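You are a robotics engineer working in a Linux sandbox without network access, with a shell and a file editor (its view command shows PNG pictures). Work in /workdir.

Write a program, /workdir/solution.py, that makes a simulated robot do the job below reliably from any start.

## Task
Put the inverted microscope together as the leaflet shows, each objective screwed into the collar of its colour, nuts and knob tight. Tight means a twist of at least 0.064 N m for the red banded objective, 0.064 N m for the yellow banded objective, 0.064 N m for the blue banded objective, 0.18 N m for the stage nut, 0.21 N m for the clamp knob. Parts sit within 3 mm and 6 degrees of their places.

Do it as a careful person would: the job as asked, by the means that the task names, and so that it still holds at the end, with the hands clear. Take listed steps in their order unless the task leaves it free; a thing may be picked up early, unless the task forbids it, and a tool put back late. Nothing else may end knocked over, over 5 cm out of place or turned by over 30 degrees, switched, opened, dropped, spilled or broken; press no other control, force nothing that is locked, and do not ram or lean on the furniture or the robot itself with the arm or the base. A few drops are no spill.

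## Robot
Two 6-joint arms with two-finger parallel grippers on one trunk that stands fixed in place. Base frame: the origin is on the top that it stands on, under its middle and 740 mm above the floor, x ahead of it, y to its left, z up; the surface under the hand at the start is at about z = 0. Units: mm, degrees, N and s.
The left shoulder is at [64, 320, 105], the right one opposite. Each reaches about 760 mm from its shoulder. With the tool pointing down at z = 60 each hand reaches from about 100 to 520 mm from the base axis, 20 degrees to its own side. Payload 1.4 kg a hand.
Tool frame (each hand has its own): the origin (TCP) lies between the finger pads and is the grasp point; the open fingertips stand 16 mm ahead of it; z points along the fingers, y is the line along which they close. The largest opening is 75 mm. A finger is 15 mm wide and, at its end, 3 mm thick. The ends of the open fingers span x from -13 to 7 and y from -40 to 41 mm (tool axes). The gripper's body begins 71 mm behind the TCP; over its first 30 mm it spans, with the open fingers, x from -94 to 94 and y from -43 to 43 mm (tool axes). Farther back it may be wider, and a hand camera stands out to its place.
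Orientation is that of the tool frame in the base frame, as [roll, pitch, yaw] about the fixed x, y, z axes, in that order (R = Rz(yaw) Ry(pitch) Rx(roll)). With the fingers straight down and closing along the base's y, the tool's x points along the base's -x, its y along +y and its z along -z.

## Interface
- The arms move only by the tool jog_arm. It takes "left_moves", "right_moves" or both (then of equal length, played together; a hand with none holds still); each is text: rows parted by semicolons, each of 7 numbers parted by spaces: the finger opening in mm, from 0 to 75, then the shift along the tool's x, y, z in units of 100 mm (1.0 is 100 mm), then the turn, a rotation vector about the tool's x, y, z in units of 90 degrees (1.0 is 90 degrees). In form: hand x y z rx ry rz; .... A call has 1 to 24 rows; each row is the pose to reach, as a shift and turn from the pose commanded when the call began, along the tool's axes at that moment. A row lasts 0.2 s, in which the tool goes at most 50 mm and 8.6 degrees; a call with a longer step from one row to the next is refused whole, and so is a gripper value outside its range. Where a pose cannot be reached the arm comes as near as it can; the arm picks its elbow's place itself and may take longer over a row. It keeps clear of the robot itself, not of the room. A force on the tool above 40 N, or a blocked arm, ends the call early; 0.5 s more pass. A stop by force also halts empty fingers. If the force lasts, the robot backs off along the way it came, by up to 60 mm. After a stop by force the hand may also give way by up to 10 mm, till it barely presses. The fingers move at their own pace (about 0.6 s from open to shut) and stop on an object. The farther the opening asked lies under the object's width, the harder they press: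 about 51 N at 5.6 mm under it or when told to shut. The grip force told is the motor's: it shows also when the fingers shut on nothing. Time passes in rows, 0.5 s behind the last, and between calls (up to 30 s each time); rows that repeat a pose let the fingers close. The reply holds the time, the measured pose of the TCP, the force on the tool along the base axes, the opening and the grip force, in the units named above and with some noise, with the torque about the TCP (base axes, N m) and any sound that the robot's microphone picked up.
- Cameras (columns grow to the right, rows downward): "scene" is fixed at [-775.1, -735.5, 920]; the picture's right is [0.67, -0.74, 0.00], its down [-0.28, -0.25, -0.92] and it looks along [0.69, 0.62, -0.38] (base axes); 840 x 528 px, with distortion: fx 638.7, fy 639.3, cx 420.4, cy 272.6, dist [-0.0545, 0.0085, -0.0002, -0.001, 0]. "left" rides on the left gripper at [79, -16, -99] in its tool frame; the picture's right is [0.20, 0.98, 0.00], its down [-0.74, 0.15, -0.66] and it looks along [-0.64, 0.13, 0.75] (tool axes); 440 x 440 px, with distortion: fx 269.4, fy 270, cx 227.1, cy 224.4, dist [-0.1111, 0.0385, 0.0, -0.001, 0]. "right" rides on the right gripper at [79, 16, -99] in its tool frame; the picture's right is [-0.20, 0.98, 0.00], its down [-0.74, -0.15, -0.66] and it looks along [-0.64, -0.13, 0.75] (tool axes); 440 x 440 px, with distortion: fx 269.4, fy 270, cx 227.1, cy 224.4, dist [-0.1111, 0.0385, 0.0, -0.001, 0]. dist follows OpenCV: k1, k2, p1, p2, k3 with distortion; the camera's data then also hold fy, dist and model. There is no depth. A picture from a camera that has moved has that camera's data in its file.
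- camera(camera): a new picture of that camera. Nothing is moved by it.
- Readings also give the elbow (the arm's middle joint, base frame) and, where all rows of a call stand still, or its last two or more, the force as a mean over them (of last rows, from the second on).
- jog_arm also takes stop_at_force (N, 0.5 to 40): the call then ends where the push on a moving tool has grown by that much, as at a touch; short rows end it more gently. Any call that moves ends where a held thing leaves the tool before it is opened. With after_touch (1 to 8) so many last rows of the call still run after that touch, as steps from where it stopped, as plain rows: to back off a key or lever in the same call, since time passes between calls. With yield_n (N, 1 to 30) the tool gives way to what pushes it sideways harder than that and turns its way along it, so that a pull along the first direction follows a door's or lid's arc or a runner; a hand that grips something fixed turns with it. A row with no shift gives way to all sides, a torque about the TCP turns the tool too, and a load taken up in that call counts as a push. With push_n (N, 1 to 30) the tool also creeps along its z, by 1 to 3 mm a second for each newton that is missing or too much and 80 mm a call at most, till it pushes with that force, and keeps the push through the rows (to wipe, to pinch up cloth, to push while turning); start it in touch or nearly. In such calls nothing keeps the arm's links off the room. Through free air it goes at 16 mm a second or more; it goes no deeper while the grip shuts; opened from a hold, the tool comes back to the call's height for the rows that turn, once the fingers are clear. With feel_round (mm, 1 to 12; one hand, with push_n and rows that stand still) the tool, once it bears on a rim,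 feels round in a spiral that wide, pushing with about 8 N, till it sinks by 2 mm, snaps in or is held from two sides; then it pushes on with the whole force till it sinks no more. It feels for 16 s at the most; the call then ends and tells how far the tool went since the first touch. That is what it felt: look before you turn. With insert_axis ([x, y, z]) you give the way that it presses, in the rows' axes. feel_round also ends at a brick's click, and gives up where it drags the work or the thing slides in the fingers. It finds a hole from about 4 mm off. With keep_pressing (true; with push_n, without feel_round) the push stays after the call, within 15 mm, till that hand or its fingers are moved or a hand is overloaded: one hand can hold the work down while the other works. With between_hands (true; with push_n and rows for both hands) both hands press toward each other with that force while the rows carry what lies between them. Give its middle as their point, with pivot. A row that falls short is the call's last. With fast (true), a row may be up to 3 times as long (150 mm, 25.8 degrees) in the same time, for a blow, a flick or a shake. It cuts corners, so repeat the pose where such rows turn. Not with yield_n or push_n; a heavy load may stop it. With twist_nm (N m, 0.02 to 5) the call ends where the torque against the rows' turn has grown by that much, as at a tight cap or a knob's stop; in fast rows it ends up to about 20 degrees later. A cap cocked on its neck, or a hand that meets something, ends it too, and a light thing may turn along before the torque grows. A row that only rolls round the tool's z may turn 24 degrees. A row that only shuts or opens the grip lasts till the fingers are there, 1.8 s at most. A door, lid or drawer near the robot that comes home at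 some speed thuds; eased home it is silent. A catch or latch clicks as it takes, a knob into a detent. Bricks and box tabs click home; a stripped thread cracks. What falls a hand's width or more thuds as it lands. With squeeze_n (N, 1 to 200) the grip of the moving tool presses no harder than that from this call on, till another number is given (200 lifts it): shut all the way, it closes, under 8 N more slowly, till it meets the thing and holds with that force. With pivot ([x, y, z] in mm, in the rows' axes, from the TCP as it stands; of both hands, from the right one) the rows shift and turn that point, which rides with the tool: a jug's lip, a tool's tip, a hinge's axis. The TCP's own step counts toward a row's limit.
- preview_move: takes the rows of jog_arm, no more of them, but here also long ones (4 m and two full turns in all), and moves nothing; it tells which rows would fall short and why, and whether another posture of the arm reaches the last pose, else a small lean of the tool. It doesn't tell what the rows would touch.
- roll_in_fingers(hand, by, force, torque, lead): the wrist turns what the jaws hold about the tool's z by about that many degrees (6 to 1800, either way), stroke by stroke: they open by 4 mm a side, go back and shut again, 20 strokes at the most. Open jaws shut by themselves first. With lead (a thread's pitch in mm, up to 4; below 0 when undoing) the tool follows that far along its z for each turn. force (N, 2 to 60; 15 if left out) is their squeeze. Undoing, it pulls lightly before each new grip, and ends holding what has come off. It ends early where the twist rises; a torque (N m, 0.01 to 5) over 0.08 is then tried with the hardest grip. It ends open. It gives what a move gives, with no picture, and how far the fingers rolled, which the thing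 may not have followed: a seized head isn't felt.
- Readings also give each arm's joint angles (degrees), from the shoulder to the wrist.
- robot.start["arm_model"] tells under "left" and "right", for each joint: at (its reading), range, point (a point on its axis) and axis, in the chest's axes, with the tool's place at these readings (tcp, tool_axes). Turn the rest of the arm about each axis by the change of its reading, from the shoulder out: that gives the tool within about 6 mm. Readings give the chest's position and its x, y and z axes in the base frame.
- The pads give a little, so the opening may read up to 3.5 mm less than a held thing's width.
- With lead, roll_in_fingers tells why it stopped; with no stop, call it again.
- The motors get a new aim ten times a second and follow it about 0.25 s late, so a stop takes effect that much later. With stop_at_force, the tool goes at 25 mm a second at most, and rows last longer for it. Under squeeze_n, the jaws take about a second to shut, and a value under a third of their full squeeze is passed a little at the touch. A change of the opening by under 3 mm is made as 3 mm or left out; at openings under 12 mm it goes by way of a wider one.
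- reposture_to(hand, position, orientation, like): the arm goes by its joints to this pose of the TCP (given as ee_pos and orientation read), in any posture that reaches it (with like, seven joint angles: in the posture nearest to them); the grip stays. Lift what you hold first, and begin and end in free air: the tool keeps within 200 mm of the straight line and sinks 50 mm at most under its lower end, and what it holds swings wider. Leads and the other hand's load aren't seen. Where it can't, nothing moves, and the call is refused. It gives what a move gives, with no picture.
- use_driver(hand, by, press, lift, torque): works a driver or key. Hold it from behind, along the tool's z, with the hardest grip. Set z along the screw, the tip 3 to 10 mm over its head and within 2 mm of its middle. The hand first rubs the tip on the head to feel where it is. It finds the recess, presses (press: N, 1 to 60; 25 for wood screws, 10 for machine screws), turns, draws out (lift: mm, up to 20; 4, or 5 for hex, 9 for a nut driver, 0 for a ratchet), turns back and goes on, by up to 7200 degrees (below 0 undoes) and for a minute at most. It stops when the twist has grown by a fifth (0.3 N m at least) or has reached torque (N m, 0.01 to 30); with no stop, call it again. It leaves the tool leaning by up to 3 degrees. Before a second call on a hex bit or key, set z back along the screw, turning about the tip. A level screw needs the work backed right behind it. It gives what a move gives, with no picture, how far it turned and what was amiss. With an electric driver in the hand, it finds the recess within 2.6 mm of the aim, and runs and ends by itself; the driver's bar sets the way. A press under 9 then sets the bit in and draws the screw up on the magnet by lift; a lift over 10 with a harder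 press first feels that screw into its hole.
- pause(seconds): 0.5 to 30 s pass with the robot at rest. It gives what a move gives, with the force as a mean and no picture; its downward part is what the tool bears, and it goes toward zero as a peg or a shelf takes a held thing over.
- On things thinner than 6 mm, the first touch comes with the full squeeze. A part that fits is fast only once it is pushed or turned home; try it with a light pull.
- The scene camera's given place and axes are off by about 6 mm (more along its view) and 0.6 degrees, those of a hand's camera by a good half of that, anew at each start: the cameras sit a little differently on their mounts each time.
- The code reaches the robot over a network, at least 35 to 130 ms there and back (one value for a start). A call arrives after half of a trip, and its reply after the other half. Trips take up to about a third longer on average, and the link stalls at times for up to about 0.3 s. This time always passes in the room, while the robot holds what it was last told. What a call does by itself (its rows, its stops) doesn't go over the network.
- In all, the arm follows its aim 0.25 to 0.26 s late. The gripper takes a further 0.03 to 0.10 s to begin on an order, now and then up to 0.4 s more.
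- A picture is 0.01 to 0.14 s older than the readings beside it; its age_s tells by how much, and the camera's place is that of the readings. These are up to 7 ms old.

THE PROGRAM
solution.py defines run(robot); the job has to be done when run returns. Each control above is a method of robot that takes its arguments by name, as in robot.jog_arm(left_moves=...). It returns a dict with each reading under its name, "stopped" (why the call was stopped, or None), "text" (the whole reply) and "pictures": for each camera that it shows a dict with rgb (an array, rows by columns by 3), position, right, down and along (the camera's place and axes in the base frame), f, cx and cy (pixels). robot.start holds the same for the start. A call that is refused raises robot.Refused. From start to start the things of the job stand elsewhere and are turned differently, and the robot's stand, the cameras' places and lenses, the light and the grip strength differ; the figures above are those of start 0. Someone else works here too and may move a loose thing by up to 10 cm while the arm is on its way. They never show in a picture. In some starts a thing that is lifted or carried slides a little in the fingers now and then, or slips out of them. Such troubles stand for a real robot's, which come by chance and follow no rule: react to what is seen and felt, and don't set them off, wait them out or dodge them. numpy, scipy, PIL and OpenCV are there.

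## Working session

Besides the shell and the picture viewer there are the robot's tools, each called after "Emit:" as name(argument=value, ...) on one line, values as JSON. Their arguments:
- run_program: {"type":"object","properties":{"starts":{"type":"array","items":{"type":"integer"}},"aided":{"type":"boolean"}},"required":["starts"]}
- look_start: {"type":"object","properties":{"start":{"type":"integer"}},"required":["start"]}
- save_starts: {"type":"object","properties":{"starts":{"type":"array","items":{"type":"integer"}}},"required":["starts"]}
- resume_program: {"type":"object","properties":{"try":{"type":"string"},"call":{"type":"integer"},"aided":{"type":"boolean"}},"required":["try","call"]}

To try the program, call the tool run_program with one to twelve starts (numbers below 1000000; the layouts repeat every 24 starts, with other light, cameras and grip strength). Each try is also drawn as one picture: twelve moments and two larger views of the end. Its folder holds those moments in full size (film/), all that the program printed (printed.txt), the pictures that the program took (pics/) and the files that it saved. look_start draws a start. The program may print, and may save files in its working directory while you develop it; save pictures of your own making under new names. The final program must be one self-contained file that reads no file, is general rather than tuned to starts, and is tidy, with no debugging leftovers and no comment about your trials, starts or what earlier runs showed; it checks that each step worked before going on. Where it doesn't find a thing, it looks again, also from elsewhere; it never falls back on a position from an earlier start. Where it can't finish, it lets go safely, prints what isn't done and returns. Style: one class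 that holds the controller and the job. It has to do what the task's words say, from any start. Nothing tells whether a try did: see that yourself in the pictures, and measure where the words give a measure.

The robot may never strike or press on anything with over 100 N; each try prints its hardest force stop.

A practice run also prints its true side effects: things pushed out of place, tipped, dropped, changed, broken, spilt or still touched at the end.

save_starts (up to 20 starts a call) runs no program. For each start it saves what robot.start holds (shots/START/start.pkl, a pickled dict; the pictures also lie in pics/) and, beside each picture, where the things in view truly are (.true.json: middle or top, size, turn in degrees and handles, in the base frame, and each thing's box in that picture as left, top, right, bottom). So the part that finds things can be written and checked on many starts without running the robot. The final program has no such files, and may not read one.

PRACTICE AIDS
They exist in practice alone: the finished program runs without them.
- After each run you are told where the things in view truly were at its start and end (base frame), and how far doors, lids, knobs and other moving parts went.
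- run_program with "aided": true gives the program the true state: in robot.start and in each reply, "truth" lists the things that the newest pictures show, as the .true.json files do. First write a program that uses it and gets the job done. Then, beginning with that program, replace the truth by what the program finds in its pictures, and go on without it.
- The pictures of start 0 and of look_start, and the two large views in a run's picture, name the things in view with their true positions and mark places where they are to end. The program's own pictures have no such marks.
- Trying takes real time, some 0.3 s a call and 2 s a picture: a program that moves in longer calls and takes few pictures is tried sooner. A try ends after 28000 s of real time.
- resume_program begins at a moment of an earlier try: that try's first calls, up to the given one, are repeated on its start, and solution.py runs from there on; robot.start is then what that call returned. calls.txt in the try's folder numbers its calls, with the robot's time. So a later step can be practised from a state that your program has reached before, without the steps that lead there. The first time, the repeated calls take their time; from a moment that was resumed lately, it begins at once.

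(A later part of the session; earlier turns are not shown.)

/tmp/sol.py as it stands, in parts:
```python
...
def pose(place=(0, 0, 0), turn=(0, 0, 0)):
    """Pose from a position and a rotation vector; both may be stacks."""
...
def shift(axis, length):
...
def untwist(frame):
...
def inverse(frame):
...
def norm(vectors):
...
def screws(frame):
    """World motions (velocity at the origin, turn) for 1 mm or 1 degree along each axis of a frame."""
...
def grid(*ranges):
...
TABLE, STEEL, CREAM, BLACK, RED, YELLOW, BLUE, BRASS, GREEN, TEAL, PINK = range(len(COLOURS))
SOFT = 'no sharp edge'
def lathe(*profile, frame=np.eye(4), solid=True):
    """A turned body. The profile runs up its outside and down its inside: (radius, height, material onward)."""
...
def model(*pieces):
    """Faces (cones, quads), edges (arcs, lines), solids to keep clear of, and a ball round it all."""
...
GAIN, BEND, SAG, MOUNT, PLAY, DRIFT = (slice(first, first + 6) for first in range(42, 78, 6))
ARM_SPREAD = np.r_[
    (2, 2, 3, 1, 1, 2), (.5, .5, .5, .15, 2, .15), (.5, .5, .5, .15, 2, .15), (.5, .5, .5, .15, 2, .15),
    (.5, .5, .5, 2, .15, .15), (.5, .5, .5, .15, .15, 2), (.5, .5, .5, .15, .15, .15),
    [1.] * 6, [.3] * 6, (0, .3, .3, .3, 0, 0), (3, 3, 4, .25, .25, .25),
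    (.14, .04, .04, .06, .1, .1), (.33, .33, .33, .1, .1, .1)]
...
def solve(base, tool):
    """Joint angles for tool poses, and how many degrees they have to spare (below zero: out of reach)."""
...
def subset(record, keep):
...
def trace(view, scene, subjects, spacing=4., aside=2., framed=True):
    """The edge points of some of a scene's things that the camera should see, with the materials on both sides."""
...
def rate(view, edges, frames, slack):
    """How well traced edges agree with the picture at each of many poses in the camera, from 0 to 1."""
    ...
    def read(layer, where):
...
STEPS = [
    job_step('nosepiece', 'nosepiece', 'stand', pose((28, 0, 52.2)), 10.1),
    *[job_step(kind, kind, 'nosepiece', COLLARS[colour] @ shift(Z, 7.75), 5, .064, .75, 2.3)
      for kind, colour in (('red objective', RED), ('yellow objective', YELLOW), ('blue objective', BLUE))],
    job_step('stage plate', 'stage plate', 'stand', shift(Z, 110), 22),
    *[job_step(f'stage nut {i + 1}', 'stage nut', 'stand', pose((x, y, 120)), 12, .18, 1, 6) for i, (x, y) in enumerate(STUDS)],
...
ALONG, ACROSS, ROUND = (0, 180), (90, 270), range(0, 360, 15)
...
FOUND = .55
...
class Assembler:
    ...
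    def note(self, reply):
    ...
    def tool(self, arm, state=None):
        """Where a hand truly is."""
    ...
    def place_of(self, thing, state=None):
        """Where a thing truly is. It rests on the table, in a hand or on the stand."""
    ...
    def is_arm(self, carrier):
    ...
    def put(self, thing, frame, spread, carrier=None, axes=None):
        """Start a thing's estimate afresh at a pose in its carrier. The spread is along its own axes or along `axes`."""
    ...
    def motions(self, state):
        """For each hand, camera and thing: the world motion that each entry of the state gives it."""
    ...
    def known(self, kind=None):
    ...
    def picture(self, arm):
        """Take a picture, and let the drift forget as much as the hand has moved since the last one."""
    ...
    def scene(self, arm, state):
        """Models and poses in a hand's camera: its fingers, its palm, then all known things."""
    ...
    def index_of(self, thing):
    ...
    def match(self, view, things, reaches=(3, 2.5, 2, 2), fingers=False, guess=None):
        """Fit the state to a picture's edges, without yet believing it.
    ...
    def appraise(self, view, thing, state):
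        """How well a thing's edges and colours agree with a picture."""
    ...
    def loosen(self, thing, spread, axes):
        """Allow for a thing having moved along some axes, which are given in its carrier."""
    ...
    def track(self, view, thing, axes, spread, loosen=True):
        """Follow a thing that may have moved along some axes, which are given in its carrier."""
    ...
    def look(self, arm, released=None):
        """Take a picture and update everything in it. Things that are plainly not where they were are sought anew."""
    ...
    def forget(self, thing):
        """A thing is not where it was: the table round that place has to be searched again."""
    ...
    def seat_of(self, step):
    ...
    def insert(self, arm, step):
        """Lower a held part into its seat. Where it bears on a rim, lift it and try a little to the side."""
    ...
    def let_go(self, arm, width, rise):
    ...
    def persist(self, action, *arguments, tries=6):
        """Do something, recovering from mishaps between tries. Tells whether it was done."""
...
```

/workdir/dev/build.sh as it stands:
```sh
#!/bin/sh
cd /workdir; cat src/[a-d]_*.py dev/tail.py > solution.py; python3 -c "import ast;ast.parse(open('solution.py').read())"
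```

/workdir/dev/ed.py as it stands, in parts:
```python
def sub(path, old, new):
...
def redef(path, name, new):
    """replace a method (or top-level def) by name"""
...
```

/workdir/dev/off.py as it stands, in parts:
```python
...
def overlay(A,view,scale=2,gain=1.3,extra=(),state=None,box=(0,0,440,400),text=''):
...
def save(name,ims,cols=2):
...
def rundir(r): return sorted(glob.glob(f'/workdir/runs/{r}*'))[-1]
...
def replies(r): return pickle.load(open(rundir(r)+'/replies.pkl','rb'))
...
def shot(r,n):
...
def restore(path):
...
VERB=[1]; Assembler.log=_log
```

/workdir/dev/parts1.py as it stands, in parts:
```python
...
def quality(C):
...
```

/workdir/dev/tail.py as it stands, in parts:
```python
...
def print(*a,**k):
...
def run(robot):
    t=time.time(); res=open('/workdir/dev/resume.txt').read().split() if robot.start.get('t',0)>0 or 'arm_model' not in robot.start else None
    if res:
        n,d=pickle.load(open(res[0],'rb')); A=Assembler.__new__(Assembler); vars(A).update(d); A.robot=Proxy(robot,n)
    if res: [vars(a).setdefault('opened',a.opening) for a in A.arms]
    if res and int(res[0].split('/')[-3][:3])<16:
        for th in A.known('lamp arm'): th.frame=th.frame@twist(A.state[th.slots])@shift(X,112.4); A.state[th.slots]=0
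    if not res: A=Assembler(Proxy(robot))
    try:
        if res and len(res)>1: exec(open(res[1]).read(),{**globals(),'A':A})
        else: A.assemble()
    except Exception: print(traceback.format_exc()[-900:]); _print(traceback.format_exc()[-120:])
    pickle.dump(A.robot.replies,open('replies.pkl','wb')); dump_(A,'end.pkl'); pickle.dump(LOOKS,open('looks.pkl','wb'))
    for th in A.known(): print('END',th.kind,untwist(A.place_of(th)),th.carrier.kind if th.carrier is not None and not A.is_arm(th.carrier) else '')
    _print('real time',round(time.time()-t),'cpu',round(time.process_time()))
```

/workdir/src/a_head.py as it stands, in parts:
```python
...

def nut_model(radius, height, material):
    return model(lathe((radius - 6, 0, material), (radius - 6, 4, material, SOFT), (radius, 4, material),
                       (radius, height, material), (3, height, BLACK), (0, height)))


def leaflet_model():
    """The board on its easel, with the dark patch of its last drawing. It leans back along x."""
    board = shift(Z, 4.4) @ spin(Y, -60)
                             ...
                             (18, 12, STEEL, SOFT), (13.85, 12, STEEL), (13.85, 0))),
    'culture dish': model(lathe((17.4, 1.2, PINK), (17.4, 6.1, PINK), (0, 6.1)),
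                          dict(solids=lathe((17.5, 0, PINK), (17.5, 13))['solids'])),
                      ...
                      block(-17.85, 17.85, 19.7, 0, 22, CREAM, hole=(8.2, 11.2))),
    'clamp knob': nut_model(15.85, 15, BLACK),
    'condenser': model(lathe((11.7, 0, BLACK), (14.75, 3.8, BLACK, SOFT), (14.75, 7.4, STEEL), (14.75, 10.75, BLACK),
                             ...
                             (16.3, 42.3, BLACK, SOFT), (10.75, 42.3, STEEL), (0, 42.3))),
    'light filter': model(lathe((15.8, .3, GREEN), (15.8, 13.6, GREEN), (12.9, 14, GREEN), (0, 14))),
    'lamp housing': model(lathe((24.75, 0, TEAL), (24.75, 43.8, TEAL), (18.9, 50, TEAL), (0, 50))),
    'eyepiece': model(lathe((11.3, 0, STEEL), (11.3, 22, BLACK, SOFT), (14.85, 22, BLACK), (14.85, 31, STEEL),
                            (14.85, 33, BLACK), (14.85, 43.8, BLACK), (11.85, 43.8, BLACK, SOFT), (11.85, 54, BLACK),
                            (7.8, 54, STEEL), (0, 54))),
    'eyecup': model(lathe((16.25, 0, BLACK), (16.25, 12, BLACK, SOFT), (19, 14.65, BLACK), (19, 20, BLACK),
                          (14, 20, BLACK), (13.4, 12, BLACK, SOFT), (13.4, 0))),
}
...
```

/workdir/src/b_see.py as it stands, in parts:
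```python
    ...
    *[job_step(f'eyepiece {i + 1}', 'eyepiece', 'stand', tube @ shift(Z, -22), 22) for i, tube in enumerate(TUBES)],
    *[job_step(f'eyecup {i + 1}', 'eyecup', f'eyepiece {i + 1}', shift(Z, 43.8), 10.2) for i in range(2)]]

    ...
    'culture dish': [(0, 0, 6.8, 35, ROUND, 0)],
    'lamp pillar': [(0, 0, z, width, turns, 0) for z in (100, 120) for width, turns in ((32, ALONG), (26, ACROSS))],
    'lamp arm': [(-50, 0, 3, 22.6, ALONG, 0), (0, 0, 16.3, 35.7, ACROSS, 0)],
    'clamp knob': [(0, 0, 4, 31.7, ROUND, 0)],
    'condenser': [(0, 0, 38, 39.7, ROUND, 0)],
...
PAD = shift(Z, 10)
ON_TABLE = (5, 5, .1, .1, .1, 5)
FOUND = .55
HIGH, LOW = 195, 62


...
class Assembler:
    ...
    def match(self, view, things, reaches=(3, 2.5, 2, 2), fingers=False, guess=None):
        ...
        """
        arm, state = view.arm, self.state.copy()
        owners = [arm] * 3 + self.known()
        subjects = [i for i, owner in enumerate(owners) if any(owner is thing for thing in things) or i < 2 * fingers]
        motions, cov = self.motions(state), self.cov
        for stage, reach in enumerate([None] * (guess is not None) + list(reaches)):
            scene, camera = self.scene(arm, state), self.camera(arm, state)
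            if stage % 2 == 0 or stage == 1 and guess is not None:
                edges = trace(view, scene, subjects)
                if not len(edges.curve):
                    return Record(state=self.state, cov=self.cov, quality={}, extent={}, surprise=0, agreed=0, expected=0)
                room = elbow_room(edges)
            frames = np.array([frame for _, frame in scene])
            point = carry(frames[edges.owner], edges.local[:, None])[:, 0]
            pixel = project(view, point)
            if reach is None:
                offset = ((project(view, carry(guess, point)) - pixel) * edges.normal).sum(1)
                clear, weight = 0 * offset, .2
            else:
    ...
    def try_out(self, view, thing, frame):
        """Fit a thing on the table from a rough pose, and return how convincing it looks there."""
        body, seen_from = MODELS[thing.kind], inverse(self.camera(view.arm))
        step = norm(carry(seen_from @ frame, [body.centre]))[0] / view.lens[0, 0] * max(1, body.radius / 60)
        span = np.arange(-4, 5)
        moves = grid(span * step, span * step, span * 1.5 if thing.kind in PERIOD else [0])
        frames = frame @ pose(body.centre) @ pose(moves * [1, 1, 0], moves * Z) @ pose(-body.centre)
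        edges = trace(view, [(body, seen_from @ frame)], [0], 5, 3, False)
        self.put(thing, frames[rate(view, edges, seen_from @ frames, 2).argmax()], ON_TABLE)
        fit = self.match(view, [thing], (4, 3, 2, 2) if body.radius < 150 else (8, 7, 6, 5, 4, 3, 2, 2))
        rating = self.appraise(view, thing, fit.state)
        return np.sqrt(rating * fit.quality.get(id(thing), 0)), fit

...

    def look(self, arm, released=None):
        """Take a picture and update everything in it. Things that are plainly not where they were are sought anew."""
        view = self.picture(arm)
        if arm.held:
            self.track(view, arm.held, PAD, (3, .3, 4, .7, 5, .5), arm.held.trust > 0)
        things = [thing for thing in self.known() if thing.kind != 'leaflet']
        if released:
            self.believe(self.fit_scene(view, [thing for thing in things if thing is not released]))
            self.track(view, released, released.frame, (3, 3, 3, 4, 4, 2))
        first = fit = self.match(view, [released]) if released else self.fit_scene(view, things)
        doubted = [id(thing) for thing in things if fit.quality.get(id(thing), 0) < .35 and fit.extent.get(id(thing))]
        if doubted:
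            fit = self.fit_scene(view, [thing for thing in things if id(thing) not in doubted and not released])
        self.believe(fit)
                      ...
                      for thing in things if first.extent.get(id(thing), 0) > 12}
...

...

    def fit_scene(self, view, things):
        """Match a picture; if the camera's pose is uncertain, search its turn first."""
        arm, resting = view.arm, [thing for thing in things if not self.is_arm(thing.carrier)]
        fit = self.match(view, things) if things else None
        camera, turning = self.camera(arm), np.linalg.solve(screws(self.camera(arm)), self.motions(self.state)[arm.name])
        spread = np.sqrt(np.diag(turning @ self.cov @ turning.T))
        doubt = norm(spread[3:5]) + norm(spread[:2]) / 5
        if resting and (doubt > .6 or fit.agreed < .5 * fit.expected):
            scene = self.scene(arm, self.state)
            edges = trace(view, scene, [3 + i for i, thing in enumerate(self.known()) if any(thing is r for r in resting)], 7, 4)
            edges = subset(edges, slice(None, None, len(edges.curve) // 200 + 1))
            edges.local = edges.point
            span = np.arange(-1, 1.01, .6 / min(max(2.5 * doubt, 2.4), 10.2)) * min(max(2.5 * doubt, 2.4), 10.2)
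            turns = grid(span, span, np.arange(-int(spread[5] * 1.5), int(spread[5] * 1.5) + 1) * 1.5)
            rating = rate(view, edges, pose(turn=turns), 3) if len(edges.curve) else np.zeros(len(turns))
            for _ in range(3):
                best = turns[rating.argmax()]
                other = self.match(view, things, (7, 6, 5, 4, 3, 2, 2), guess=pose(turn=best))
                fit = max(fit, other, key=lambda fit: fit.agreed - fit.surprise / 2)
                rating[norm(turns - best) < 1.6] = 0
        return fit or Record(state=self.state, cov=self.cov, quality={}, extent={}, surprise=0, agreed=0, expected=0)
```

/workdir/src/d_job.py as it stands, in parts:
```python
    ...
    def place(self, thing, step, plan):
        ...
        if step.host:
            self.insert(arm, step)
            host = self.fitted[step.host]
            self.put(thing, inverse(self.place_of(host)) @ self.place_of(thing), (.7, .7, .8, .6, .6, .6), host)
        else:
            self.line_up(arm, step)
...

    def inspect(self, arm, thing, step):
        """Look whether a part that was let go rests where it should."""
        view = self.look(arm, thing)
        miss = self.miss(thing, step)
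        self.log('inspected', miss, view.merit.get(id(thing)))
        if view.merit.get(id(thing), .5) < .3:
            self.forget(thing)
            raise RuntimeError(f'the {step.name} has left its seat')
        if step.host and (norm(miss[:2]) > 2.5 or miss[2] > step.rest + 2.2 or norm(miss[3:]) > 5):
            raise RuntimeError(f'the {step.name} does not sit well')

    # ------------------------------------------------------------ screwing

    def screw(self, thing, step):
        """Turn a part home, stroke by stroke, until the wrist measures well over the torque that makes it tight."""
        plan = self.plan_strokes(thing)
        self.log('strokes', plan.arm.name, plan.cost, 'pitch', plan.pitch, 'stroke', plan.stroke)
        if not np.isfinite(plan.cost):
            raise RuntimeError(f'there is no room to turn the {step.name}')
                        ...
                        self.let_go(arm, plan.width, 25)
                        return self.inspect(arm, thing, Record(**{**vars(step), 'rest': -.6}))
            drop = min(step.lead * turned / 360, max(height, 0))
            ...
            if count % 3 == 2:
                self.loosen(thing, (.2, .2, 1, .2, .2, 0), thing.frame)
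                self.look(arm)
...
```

```bash
cd /workdir/dev && python3 - <<'EOF'
from ed import *
redef('a','nut_model','''
def nut_model(radius, height, material):
    ribs = radius + .38
    return model(lathe((radius - 6, 0, material), (radius - 6, 4, material, SOFT), (radius, 4, material),
                       (ribs, 4.8, material, SOFT), (ribs, height - .8, material, SOFT), (radius, height, material),
                       (3, height, BLACK), (0, height)))
''')
sub('a',"nut_model(15.85, 15, BLACK)","nut_model(16, 15, BLACK)")
sub('a',"""(14.85, 22, BLACK), (14.85, 31, STEEL),
                            (14.85, 33, BLACK), (14.85, 43.8, BLACK), (11.85, 43.8, BLACK, SOFT), (11.85, 54, BLACK),
                            (7.8, 54, STEEL), (0, 54))),""","""(14.9, 22, BLACK), (14.9, 32.2, STEEL),
                            (14.9, 34.6, BLACK), (14.9, 44, BLACK), (12.4, 44, BLACK, SOFT), (12.4, 53, BLACK, SOFT),
                            (11.6, 54, BLACK), (7.9, 54, STEEL), (0, 54))),""")
sub('a',"""lathe((16.25, 0, BLACK), (16.25, 12, BLACK, SOFT), (19, 14.65, BLACK), (19, 20, BLACK),
                          (14, 20, BLACK), (13.4, 12, BLACK, SOFT), (13.4, 0))),""","""lathe((16.4, 0, BLACK), (16.4, 12, BLACK, SOFT), (19, 14.4, BLACK), (19, 20, BLACK),
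                          (15.5, 20, BLACK, SOFT), (14.3, 18.2, BLACK), (13, 12, BLACK, SOFT), (13, .7))),""")
sub('a',"lathe((15.8, .3, GREEN), (15.8, 13.6, GREEN), (12.9, 14, GREEN), (0, 14))","lathe((15.35, 0, GREEN), (15.85, 1, GREEN, SOFT), (15.85, 12.5, GREEN, SOFT),\n                                (15.5, 13.4, GREEN), (12.8, 13.9, GREEN), (0, 13.9))")
sub('a',"lathe((17.4, 1.2, PINK), (17.4, 6.1, PINK), (0, 6.1))","lathe((17.6, 1.2, PINK), (17.6, 6.1, PINK), (0, 6.1))")
sub('b',"shift(Z, 43.8), 10.2)","shift(Z, 44), 10)")
sub('b',"(0, 0, 4, 31.7, ROUND, 0)","(0, 0, 4, 32, ROUND, 0)")
sub('b',"ON_TABLE = (5, 5, .1, .1, .1, 5)","ON_TABLE, IN_SEAT = (5, 5, .1, .1, .1, 5), (.25, .25, 1.2, .25, .25, 1.5)")
sub('b',"def look(self, arm, released=None):","def look(self, arm, released=None, spread=None):")
sub('b',"self.track(view, released, released.frame, (3, 3, 3, 4, 4, 2))","self.track(view, released, released.frame, spread)")
sub('d',"""            self.insert(arm, step)
            host = self.fitted[step.host]
            self.put(thing, inverse(self.place_of(host)) @ self.place_of(thing), (.7, .7, .8, .6, .6, .6), host)
""","""            self.insert(arm, step)
            turn = untwist(inverse(self.seat_of(step)) @ self.place_of(thing))[5]
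            self.put(thing, step.seat @ pose(step.rest * Z, turn * Z), IN_SEAT, self.fitted[step.host])
""")
redef('d','inspect','''
    def inspect(self, arm, thing, step):
        """Look whether a part that was let go rests where it should, and failing that, whether it is nearby."""
        for spread in ((0, 0, 3, 0, 0, 1) if step.host else (3, 3, 0, 0, 0, 3), (4, 4, 4, 4, 4, 2)):
            merit = self.look(arm, thing, spread).merit.get(id(thing), .5)
            if merit > .45:
                break
        self.log('inspected', self.miss(thing, step), merit)
        if merit < .3:
            self.forget(thing)
            raise RuntimeError(f'the {step.name} has left its seat')
        if step.host and not self.sits(thing, step):
            raise RuntimeError(f'the {step.name} does not sit well')

    def sits(self, thing, step):
        miss = self.miss(thing, step)
        return norm(miss[:2]) < 2.5 and miss[2] < step.rest + 2.2 and norm(miss[3:]) < 5.5
''')
sub('d',"""        miss = self.miss(thing, step)
        if not (thing.carrier is not None and norm(miss[:2]) < 2.5 and miss[2] < step.rest + 2.2 and norm(miss[3:]) < 5):
""","""        if not self.sits(thing, step):
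""")
sub('d',"self.loosen(thing, (.2, .2, 1, .2, .2, 0), thing.frame)","self.loosen(thing, (0, 0, 1, 0, 0, 0), thing.frame)")
sub('d',"{**vars(step), 'rest': -.6}","{**vars(step), 'rest': 0}")
s=open('tail.py').read()
a=s.index("    if res: [vars(a)"); b=s.index("    if not res:")
open('tail.py','w').write(s[:a]+s[b:])
EOF
cat > fix1.py <<'EOF'
# resumed at nut 1 tight: finish that step by hand, then go on
step=STEPS[5]; th=[t for t in A.known('stage nut') if t.carrier is not None][0]; arm=A.arms[0]
A.put(th,step.seat,IN_SEAT,A.fitted['stand']); A.let_go(arm,26,25); A.inspect(arm,th,step); A.fitted[step.name]=th
for st in STEPS[6:]:
    if not A.persist(A.fit,st,tries=1): break
EOF
echo "/workdir/runs/019_start0/ck/324.pkl /workdir/dev/fix1.py" > resume.txt; ./build.sh
```

```text
(no output)
```

Emit:
resume_program(try="019_start0", call=324)

```text
start 0: the program ran to its end; ended at 1016 s after 141 calls; force stops 0; side effects: none; picture: runs/020_start0/film.png
truly, at the start (base frame, mm): microscope stand middle [330.0, 290.0, 66.0], turned -82.0 degrees; nosepiece middle [195.0, 531.0, 13.0], turned -90.0 degrees; stage plate middle [195.0, 22.0, 5.0], turned -100.0 degrees; dish ring middle [379.0, 525.0, 9.0], turned -89.0 degrees; culture dish middle [370.0, -114.0, 7.0], turned -116.0 degrees; lamp pillar middle [320.0, -25.0, 91.0], turned -54.0 degrees; lamp arm middle [468.0, -80.0, 11.0], turned -101.0 degrees; condenser middle [492.0, 531.0, 24.0], turned -72.0 degrees; light filter middle [197.0, -142.0, 7.0], turned -65.0 degrees; lamp housing middle [477.0, 617.0, 25.0], turned -86.0 degrees; eyepiece middle [267.0, 634.0, 27.0], turned -112.0 degrees; eyecup middle [380.0, 619.0, 10.0], turned -108.0 degrees; eyepiece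 middle [536.0, 681.0, 27.0], turned -124.0 degrees; eyecup middle [424.0, 692.0, 10.0], turned -65.0 degrees; red banded objective middle [107.0, 511.0, 17.0], turned -103.0 degrees; yellow banded objective middle [216.0, 670.0, 20.0], turned -78.0 degrees
truly, at the end (base frame, mm): microscope stand middle [330.0, 290.0, 66.0], turned -82.0 degrees; nosepiece middle [335.0, 253.0, 65.0], turned -85.0 degrees; stage plate middle [331.0, 281.0, 115.0], turned -82.0 degrees; dish ring middle [331.0, 281.0, 122.0], turned -113.0 degrees; culture dish middle [331.0, 280.0, 132.0], turned -111.0 degrees; lamp pillar middle [320.0, -25.0, 91.0], turned -54.0 degrees; lamp arm middle [468.0, -80.0, 11.0], turned -101.0 degrees; condenser middle [492.0, 531.0, 24.0], turned -72.0 degrees; light filter middle [197.0, -142.0, 7.0], turned -65.0 degrees; lamp housing middle [477.0, 617.0, 25.0], turned -86.0 degrees; eyepiece middle [267.0, 634.0, 27.0], turned -112.0 degrees; eyepiece middle [536.0, 681.0, 27.0], turned -124.0 degrees; yellow banded objective middle [361.0, 242.0, 80.0], turned -153.0 degrees; stage nut middle [384.0, 356.0, 127.0], turned -65.0 degrees; stage nut middle [279.0, 206.0, 127.0], turned -87.0 degrees; tube cap middle [272.0, -679.0, 227.0], turned -22.0 degrees
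real time 413 cpu 33
```

```bash
cd /workdir; W=170 dev/L | grep -vE ' stroke [0-9]|travel| seen ' | sed -E 's/ (stand|plate|nosepiece|yellow|blue|red|knob|condenser|housing|eyepiece|eyecup|filter|arm)[0-9]+//g' | head -90
```

```text
[328 722s] look left 44/57 s1 nut64
[328 722s] inspected [0.17 0.07 0.16 -0.04 0.01 0.] 0.64
[328 722s] plan stage nut left cost 21.72 pitch 21 width 26 [-34. 37. 79. 44. 2. -7.]
[331 728s] look left 184/207 s1 nut71
[333 732s] look left 166/196 s1 nut72
[336 737s] gripped 24.3 26 [1.66 0.17 1.29 -0.06 0.28 -0.21] 51.2
[338 739s] slip stage nut [-1.91 0.13 -1.77 0.37 -0.88 0.14] 0.67 0.14
[338 739s] look left 192/220 s4 nut75
[338 739s] in hand [-0.99 0.34 0.42 0.16 -0.31 -0.04] 24.3 [1.6 0.3 -2.8]
[340 744s] look left 353/451 s8 nut62 pillar74
[340 744s] CK stage nut 2 brought
[342 746s] look left 363/456 s4 nut67 pillar73
[342 746s] lined [-2.02 -2.66 14.92 -0.71 0.42 -0.]
[344 750s] pecked [0. -0. 0.] [0.09 0.45 8.43 -0.41 -0.01 -0.] [1.7 -1. 0.9]
[345 751s] pressed [0.82 0.59 5.64 -0.32 -0.06 0.] [1.2 -0.1 6.1]
[346 751s] look left 362/452 s6 nut60 pillar73
[350 756s] look left 45/56 s0 nut65
[350 756s] inspected [-0.04 -0.03 6.15 0.04 0. -0.] 0.65
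[350 756s] CK stage nut 2 on thread
[352 760s] look left 537/622 s2 nut53 nut80
[354 762s] look left 538/655 s3 nut55 nut77
[362 783s] look left 544/653 s4 nut57 nut77
[369 802s] look left 533/648 s3 nut57 nut77
[376 821s] look left 542/651 s1 nut57 nut77
[383 840s] look left 544/651 s3 nut55 nut75
[390 858s] look left 539/651 s3 nut58 nut74
[397 880s] look left 539/649 s1 nut55 nut77
 [402] TEXT ['stopped in row 5 (left hand): the torque grew by the amount asked; the commanded pose is now the measured one']
[403 900s] tighten 15.72 [-0.09 -0.08 0.23]
[404 902s] tighten 19.26 [-0.1 -0.05 0.27]
[405 903s] tighten 23.17 [0.06 0.01 0.25]
[406 904s] tighten 26.36 [-0.13 -0.02 0.33]
[407 906s] tighten 30.11 [-0.12 -0.03 0.28]
[408 908s] tighten 34.32 [-0.11 -0.03 0.21]
[409 909s] tighten 38.44 [-0.05 -0.03 0.14]
[410 910s] tighten 41.5 [-0.13 0. 0.26]
[411 912s] tighten 44.76 [-0.13 -0.07 0.37]
[412 913s] tighten 48.02 [0.09 0. 0.39]
[413 915s] tighten 51.82 [-0.01 0.04 0.44]
[413 915s] CK stage nut 2 tight
[417 919s] look left 43/57 s0 nut58
[417 919s] inspected [0.05 0.01 0.11 0.17 0. 0.] 0.58
[417 919s] CK stage nut 2 done
[417 919s] plan dish ring left cost 30.14 pitch 21 width 58 [36. 21. 103. 37. -8. 20.]
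[420 926s] look left 414/464 s2 ring83
[422 930s] look left 350/380 s2 ring77
[423 932s] gripped 55.0 58 [0.45 -1.14 -0.1 -0.35 -0.44 -0.36] 50.4
[425 934s] look left 300/320 s6 ring90
[425 934s] in hand [0.55 0.13 -0.54 -0.27 -0.49 0.11] 55.0 [-0.3 0.3 -2.7]
[429 942s] look left 388/483 s4 nut63 nut67 ring66
[429 942s] CK dish ring brought
[431 945s] look left 361/452 s4 nut60 nut60 ring72
[431 945s] lined [-0.74 0.61 9.72 0.23 -0.26 -0.]
[433 949s] pecked [-0. 0. -0.] [0.72 -0.4 0.92 0.1 -0.17 0.] [2.7 -0.9 0.]
 [434] TEXT ['stopped in row 3 (left hand): the force on the tool changed by as much as was asked; the commanded pose now li']
[434 950s] pressed [0.31 -0.46 0.18 -0.4 -0.12 0.] [-2. 0. -0.7]
[435 950s] look left 353/406 s2 nut62 nut59 ring73
[439 955s] look left 108/136 s1 ring74
[439 955s] inspected [-0.06 -0.09 0.47 -0.14 -0.08 -0.] 0.74
[439 955s] CK dish ring done
[439 955s] plan culture dish left cost 33.72 pitch 28 width 35 [-56. 46. 65. 49. 17. -38.]
[443 968s] look left 177/220 s5 dish63 pillar34
[445 972s] look left 170/180 s2 dish71
[446 975s] gripped 33.9 35 [0.72 0.87 -0.23 0.34 0.14 0.38] 7.4
[448 977s] slip culture dish [0.57 0. 0.41 -0.02 0.93 -0.04] 0.67 0.59
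[448 977s] look left 167/178 s4 dish73 pillar86
[448 977s] in hand [1.39 0.04 -0.7 -0.07 -0.19 0.04] 33.9 [-2.9 3.7 -2.5]
[451 992s] look left 405/475 s5 nut68 nut68 ring70 dish61
[451 992s] CK culture dish brought
[453 995s] slip culture dish [0.83 -0.04 0.63 -0.02 2.03 -0.06] 0.51 0.45
[453 995s] look left 359/435 s2 nut61 nut59 ring63 dish59
[453 995s] lined [0.88 1.35 7.63 -0.25 2.77 0.]
[455 999s] pecked [0. -0. 0.] [0.57 -0.26 -0.28 -0.38 0.06 0.] [1.2 -0.4 2.]
[455 999s] pressed [0.57 -0.26 -0.28 -0.38 0.06 0.] [1.2 -0.4 2.]
[456 999s] look left 335/414 s2 nut64 nut49 ring64 dish66
[460 1003s] look left 27/35 s1 dish64
[460 1003s] inspected [0.11 -0.19 -0.06 -0.02 0.03 -0.] 0.64
[460 1003s] CK culture dish done
[460 1003s] plan lamp pillar left cost 34.26 pitch 45 width 32 [-50. 1. 114. 20. -4. 4.]
[463 1010s] look left 148/172 s2 pillar78
[465 1015s] look left 124/214 s8 pillar30
[465 1015s] forget lamp pillar
[465 1015s] CK TROUBLE the lamp pillar is not where it was
Trouble: the lamp pillar is not where it was.
```

```bash
cd /workdir && python3 dev/ov.py L 463 465 456 460 s=.55
```

```text
(no output)
```

View /workdir/v/a.png

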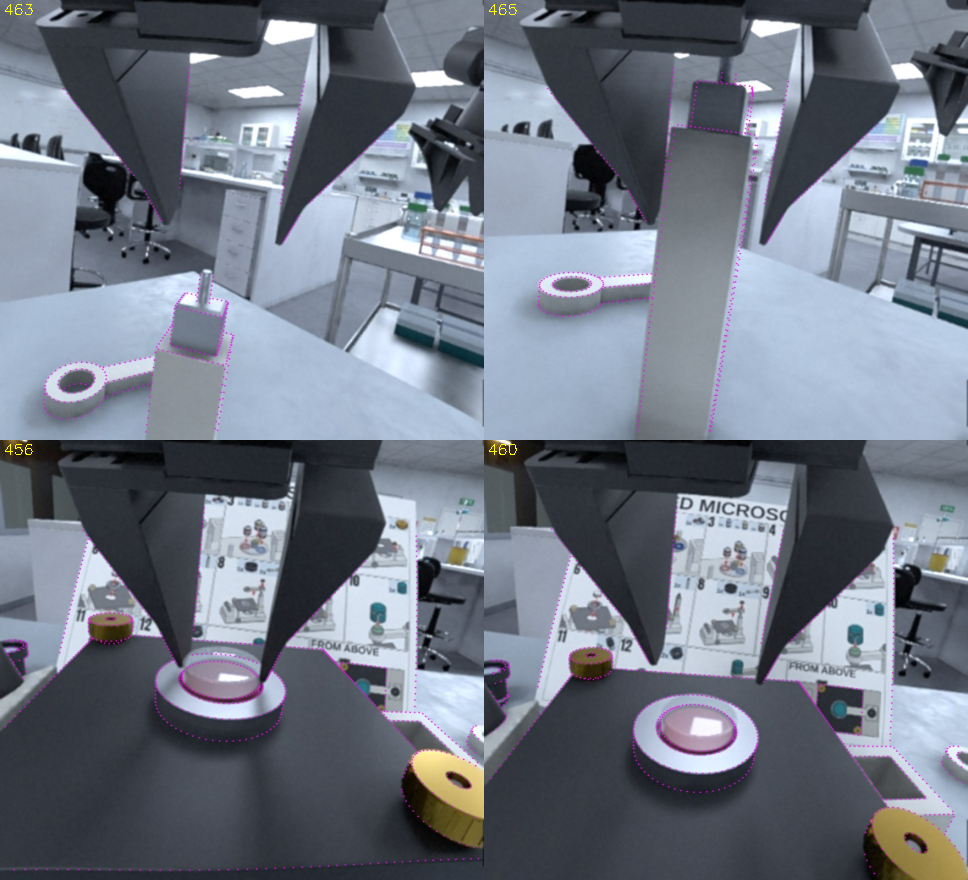

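```bash
cd /workdir/dev && cat >> off.py <<'EOF'
def feed(A,r,n):
    """make the next picture be call n of run r"""
    R={x[0]:x for x in replies(r)}; k=max([k for k in R if k<n and 'left_finger_gap' in R[k][3]],default=None)
    if k: A.note(R[k][3])
    A.robot.next=shot(r,n); return A.arms[R[n][2]['camera']=='right']
def merits(A,view): return ' '.join(f"{t.kind}:{100*view.merit[id(t)]:.0f}" for t in A.known() if id(t) in view.merit)
EOF
cat > x.py <<'EOF'
from off import *
VERB[0]=0
A=restore(rundir('020')+'/ck/460.pkl'); arm=feed(A,'020',463); v=A.look(arm); print(merits(A,v))
arm=feed(A,'020',465); v=A.picture(arm); th=A.known('lamp pillar')[0]; ims=[overlay(A,v,2,box=(100,0,340,400))]
things=[t for t in A.known() if t.kind!='leaflet']
for re in ((3,2.5,2,2),(7,6,5,4,3,2,2)):
    f=A.match(v,things,re); print(f.agreed,f.expected,f.surprise,f.quality[id(th)],A.appraise(v,th,f.state),untwist(inverse(A.place_of(th))@A.place_of(th,f.state))); ims.append(overlay(A,v,2,state=f.state,box=(100,0,340,400)))
save('../v/a.png',ims,3)
EOF
python3 x.py
```

```text
lamp pillar:78 lamp arm:75
123.99999999999987 213.56000000000006 8.076717959259216 0.3898083623693373 0.23082622554334467 [-0.   -0.01 -0.   -0.01  0.01 -0.02]
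213.71999999999983 252.41999999999973 3.2803276423016516 0.8089028776978421 0.5085567786020434 [-0.    0.   -0.    0.01 -0.   -0.02]
```

View /workdir/v/a.png

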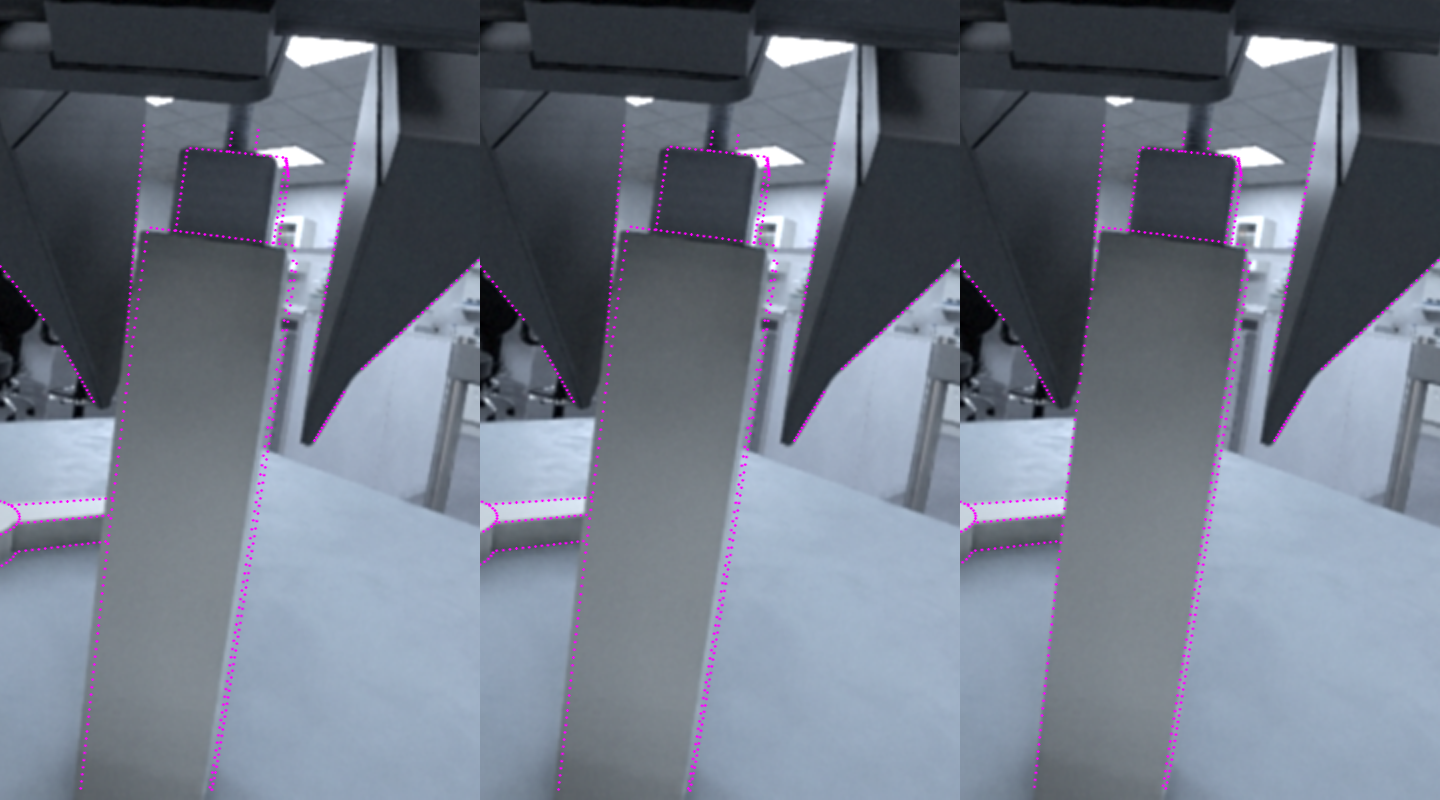

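```bash
cd /workdir/dev && python3 - <<'EOF'
from ed import *
redef('b','fit_scene','''
    def fit_scene(self, view, things):
        """Match a picture with a short and a long reach; if the camera's pose is uncertain, also search its turn."""
        def score(fit):
            return fit.agreed - fit.surprise / 2

        arm, resting = view.arm, [thing for thing in things if not self.is_arm(thing.carrier)]
        fit = max(self.match(view, things), self.match(view, things, WIDE), key=score)
        camera, turning = self.camera(arm), np.linalg.solve(screws(self.camera(arm)), self.motions(self.state)[arm.name])
        spread = np.sqrt(np.diag(turning @ self.cov @ turning.T))
        doubt = norm(spread[3:5]) + norm(spread[:2]) / 5
        if resting and (doubt > .6 or fit.agreed < .5 * fit.expected):
            edges = trace(view, self.scene(arm, self.state), [self.index_of(thing) for thing in resting], 7, 4)
            edges = subset(edges, slice(None, None, len(edges.curve) // 200 + 1))
            edges.local, limit = edges.point, np.clip(2.5 * doubt, 2.4, 10.2)
            span, rolls = np.arange(-limit, limit + .1, .6), int(spread[5] * 1.5)
            turns = grid(span, span, np.arange(-rolls, rolls + 1) * 1.5)
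            rating = rate(view, edges, pose(turn=turns), 3) if len(edges.curve) else np.zeros(len(turns))
            for _ in range(3):
                best = turns[rating.argmax()]
                fit = max(fit, self.match(view, things, WIDE, guess=pose(turn=best)), key=score)
                rating[norm(turns - best) < 1.6] = 0
        return fit
''')
sub('b',"""                edges = trace(view, scene, subjects)
                if not len(edges.curve):
""","""                edges = subjects and trace(view, scene, subjects)
                if not (edges and len(edges.curve)):
""")
sub('b',"FOUND = .55\n","FOUND = .55\nWIDE = (7, 6, 5, 4, 3, 2, 2)\n")
sub('b',"(8, 7, 6, 5, 4, 3, 2, 2))","(8, *WIDE))")
sub('b',"for z in (100, 120)","for z in (104, 120)")
EOF
cat > go.py <<'EOF'
for st in STEPS:
    if st.name not in A.fitted and not A.persist(A.fit,st,tries=1): break
EOF
echo "/workdir/runs/020_start0/ck/460.pkl /workdir/dev/go.py" > resume.txt; ./build.sh
```

```text
(no output)
```

Emit:
resume_program(try="020_start0", call=460)

```text
start 0: the program ran to its end; ended at 1114 s after 52 calls; force stops 0; side effects: none; picture: runs/021_start0/film.png
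truly, at the start (base frame, mm): microscope stand middle [330.0, 290.0, 66.0], turned -82.0 degrees; nosepiece middle [195.0, 531.0, 13.0], turned -90.0 degrees; stage plate middle [195.0, 22.0, 5.0], turned -100.0 degrees; dish ring middle [379.0, 525.0, 9.0], turned -89.0 degrees; culture dish middle [370.0, -114.0, 7.0], turned -116.0 degrees; lamp pillar middle [320.0, -25.0, 91.0], turned -54.0 degrees; lamp arm middle [468.0, -80.0, 11.0], turned -101.0 degrees; condenser middle [492.0, 531.0, 24.0], turned -72.0 degrees; light filter middle [197.0, -142.0, 7.0], turned -65.0 degrees; lamp housing middle [477.0, 617.0, 25.0], turned -86.0 degrees; eyepiece middle [267.0, 634.0, 27.0], turned -112.0 degrees; eyecup middle [380.0, 619.0, 10.0], turned -108.0 degrees; eyepiece middle [536.0, 681.0, 27.0], turned -124.0 degrees; eyecup middle [424.0, 692.0, 10.0], turned -65.0 degrees; red banded objective middle [107.0, 511.0, 17.0], turned -103.0 degrees; yellow banded objective middle [216.0, 670.0, 20.0], turned -78.0 degrees
truly, at the end (base frame, mm): microscope stand middle [330.0, 290.0, 66.0], turned -82.0 degrees; nosepiece middle [335.0, 253.0, 65.0], turned -85.0 degrees; stage plate middle [331.0, 281.0, 115.0], turned -82.0 degrees; lamp pillar middle [346.0, 170.0, 141.0], turned -82.0 degrees; lamp arm middle [141.0, -6.0, 11.0], turned 29.0 degrees; light filter middle [197.0, -142.0, 7.0], turned -65.0 degrees; lamp housing middle [477.0, 617.0, 25.0], turned -86.0 degrees; eyecup middle [380.0, 619.0, 10.0], turned -108.0 degrees; eyecup middle [424.0, 692.0, 10.0], turned -65.0 degrees; tube cap middle [311.0, -675.0, 227.0], turned 25.0 degrees; tube cap middle [272.0, -679.0, 227.0], turned -22.0 degrees; centrifuge tube middle [311.0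, -675.0, 168.0], turned 25.0 degrees; tube cap middle [232.0, -684.0, 227.0], turned -6.0 degrees; centrifuge tube middle [272.0, -679.0, 168.0], turned -22.0 degrees; centrifuge tube middle [232.0, -684.0, 168.0], turned -6.0 degrees; tube rack middle [252.0, -681.0, 141.0], turned 6.0 degrees
real time 137 cpu 21
```

```bash
cd /workdir; cat > dev/S <<'EOF'
#!/bin/sh
# short log: dev/S [pattern] [run]
W=${W:-170} /workdir/dev/L "$@" | grep -vE " stroke [0-9]|travel| seen |FOUND" | sed -E "s/ (${DROP:-stand|plate|nosepiece|yellow|blue|red|nut})[0-9]+//g; s/-0\.([] ])/0\1/g"
EOF
chmod +x dev/S; DROP='stand|plate|nosepiece|yellow|blue|red|nut|knob|condenser|housing|eyepiece|eyecup|filter|ring|dish' dev/S
```

```text
[460 1004s] plan lamp pillar left cost 34.75 pitch 50 width 32 [-49. -2. 120. 13. -5. 4.]
[463 1009s] look left 134/167 s3 pillar70 arm76
[465 1015s] look left 190/232 s1 pillar58 arm83
[466 1017s] gripped 31.7 32 [1.35 -1.2 -0.97 0.54 0.08 0.12] 51.0
[468 1019s] look left 160/188 s4 pillar63 arm75
[468 1019s] in hand [0.75 0.09 -0.75 0.52 0.79 0.01] 31.7 [-2.6 2.1 -4.1]
[471 1026s] look left 146/191 s3 pillar55 arm83
[471 1026s] CK lamp pillar brought
[473 1028s] look left 149/193 s2 pillar56 arm83
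[473 1028s] lined [-0.63 -0.1 52.45 -0.18 0.06 0.45]
[475 1032s] pecked [0. 0 0] [0.83 0.46 47.53 -0.16 -0.14 -0.15] [1.7 2.2 2.1]
[476 1035s] pressed [0.98 0.48 -0.31 -0.11 0.05 -0.16] [2.5 2.7 4.9]
[477 1035s] look left 245/302 s3 pillar52 arm86
[481 1040s] look left 75/117 s4 pillar62
[481 1040s] inspected [0.01 0.11 -0.16 -0.02 0.44 -0.03] 0.62
[481 1040s] CK lamp pillar done
[481 1040s] relay [192.92 -0.32 0. 0. 0. 28.57] 23.17
[481 1040s] plan lamp arm right cost 41.97 pitch 7 width 35.7 [20. 34. 80. 59. -4. 33.]
[486 1056s] look right 81/89 s31 arm82
[488 1060s] look right 129/207 s41 arm57
[490 1065s] look right 165/202 s54 arm74
[493 1070s] gripped 35.2 35.7 [-0.6 -0.46 0.61 -0.08 -0.25 -0.03] 51.0
[495 1072s] slip lamp arm [-2.45 -0.09 0.03 0.02 0.7 -0.03] 0.81 0.48
[495 1072s] look right 169/189 s0 arm86
[495 1072s] in hand [-2.95 0.07 0.05 0.46 0.81 -0.34] 35.2 [-4.8 -1.9 -2.7]
[499 1083s] look right 217/267 s26 arm85
[499 1083s] CK lamp arm brought
[501 1086s] look right 175/198 s3 arm83
[501 1086s] lined [-1.44 1.07 5.2 0.31 -0.13 0.49]
[506 1095s] slip lamp arm [-0.57 2.52 0 0 0 -0.27] 0.68 0.48
[506 1095s] look right 176/199 s5 arm83
[506 1095s] inspected [-0.26 0.25 0.11 0.08 -0.15 0.66] 0.83
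[506 1095s] CK lamp arm relayed
[506 1095s] plan lamp arm left cost 23.29 pitch 45 width 35.7 [-65. -11. 146. 2. 3. -3.]
[512 1113s] look left 35/42 s0 arm19
[512 1113s] forget lamp arm
[512 1113s] CK TROUBLE the lamp arm is not where it was
Trouble: the lamp arm is not where it was.
```

```bash
cd /workdir && python3 dev/ov.py L 486 488 490 495 506 512 s=.45 cols=3; W=200 dev/L relayed | head -5; grep END runs/021_start0/log.txt | grep -E 'pillar|stand'
```

```text
[506 1095s] CK lamp arm relayed
[506 1095s] plan lamp arm left cost 23.29 pitch 45 width 35.7 [-65. -11. 146. 2. 3. -3.]
[506 1095s] travel right [[66. 20. 96. 63. 6. -50.] [-26. -4. 83. 84. -1. 3.]] 1 [-2.01 82.] 20
[508 1103s] travel left [[95. -14. 93. 80. 0. 0.] [-25. -34. 121. 47. 9. -9.] [-44. -28. 125. 41. 4. -5.] [-65. -18. 134. 20. 3. -3.]] 88 [82. 42.83] 20
[512 1113s] look left 35/42 s0 arm19 filter69
END stand [331.12 272.22   0.3    0.07  -0.05 -84.12] 
END nosepiece [333.98 244.2   52.19   0.2    0.04 -84.54] stand
END stage plate [330.66 272.2  109.94  -0.04   0.19  96.02] stand
END stage nut [385.98 345.81 120.29  -0.09   0.11 -84.01] stand
END stage nut [276.27 198.69 120.23  -0.12  -0.22   5.74] stand
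END lamp pillar [342.7  160.25  50.12   0.33  -0.38  95.85] stand
```

View /workdir/v/a.png

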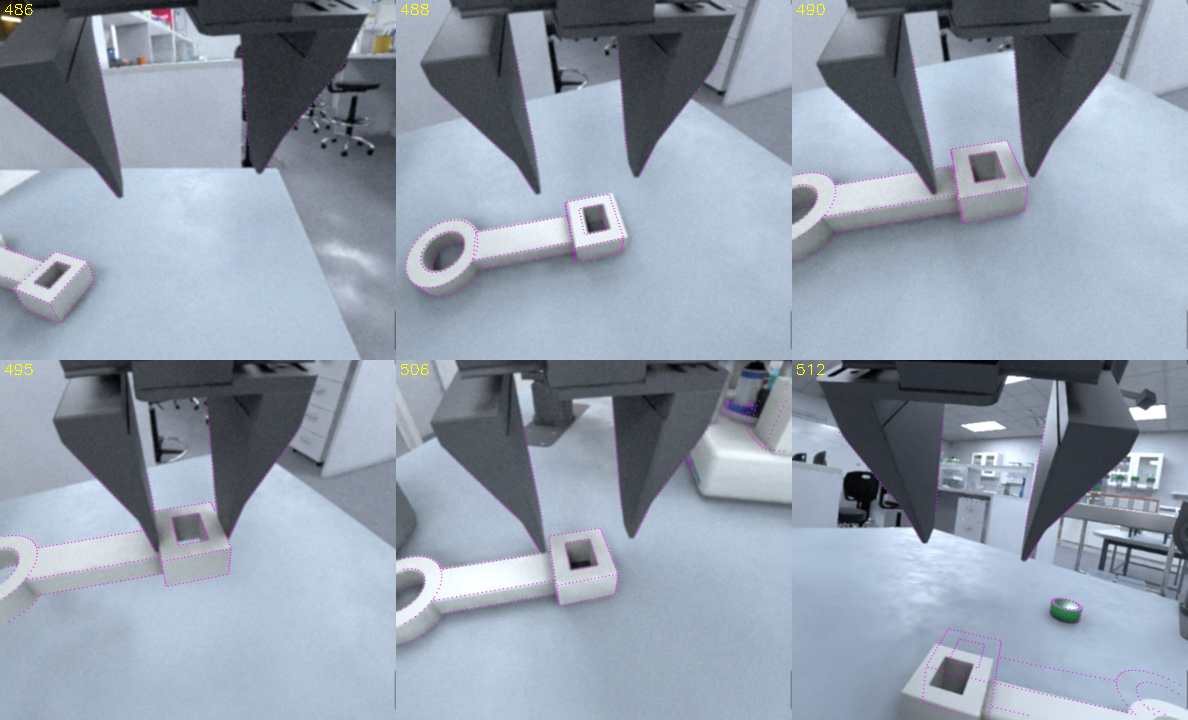

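```bash
cd /workdir/dev && cat > x.py <<'EOF'
from off import *
VERB[0]=0
A=restore(rundir('021')+'/ck/481.pkl'); th=A.known('lamp arm')[0]
def show(arm):
    s=A.state[arm.slots]; sd=ARM_SPREAD; z=s/np.maximum(sd,1e-9)
    print(' base',s[:6],'offs',s[[10,16,22,27,35]],'gain',s[GAIN],'mount',s[MOUNT],'big',{int(i):round(z[i],1) for i in np.flatnonzero(abs(z)>2.2)})
show(A.arms[0]); show(A.arms[1]); print(untwist(A.place_of(th)),np.sqrt(np.diag(A.cov)[th.slots]))
ims=[]
for n in (486,488,490):
    arm=feed(A,'021',n); B=copy.deepcopy(A); v=B.picture(B.arms[1]); ims.append(overlay(B,v,1))
    v=A.look(arm); print(n,merits(A,v),untwist(A.place_of(th)),untwist(inverse(arm.read)@A.tool(arm))); show(arm)
save('../v/a.png',ims,3)
EOF
python3 x.py
```

```text
 base [-3.02  1.17 -0.72 -0.06 -0.79 -2.61] offs [-0.06  0.48 -1.41 -1.34 -1.65] gain [-0.04  0.34  0.09 -0.24 -0.72 -0.1 ] mount [-4.83  0.03  5.37 -0.06 -0.04 -0.03] big {}
 base [ 0. -0.  0.  0.  0. -0.] offs [ 0.  0.  0.  0. -0.] gain [-0.  0.  0.  0.  0. -0.] mount [-0.56 -3.48  3.71  0.   -0.04 -0.02] big {}
[ 437.54 -153.21   -0.09    0.01   -0.17 -103.47] [0.5  1.1  0.07 0.06 0.03 0.12]
486 lamp arm:82 [ 438.67 -153.11   -0.09   -0.     -0.16 -103.37] [ 18.36  -5.92 -15.8    1.85  -3.8    0.43]
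 base [-2.97 -0.42 -4.63  0.23 -2.24 -1.14] offs [-4.22  6.14 -3.43  0.68 -0.36] gain [-0.02  0.03 -0.02  0.07 -0.01  0.01] mount [-0.59 -3.59  3.69 -0.06 -0.03 -0.01] big {4: np.float64(-2.2), 16: np.float64(3.1)}
488 lamp arm:57 [ 440.01 -152.99   -0.09    0.     -0.15 -103.24] [ 12.92 -11.02  -5.04  -1.72  -2.19   1.42]
 base [-6.51 -0.94 -6.   -1.17 -1.84 -2.29] offs [-4.1   5.2  -3.53 -1.85 -0.96] gain [ 1.47  1.13 -1.99  0.38 -0.94  1.41] mount [-0.59 -3.41  3.7   0.05 -0.03 -0.03] big {0: np.float64(-3.3), 16: np.float64(2.6)}
490 lamp arm:74 [ 440.95 -152.87   -0.09   -0.     -0.15 -103.16] [13.   -9.55 -2.35 -2.05 -2.97  1.23]
 base [-9.58 -2.74 -6.66 -0.15 -2.02 -1.42] offs [-3.12  4.61 -3.89 -0.58 -0.49] gain [ 1.61  2.9  -0.62  1.02 -1.16  1.59] mount [-0.76 -3.39  3.72  0.06  0.03 -0.04] big {0: np.float64(-4.8), 2: np.float64(-2.2), 16: np.float64(2.3), 43: np.float64(2.9), 74: np.float64(2.2)}
```

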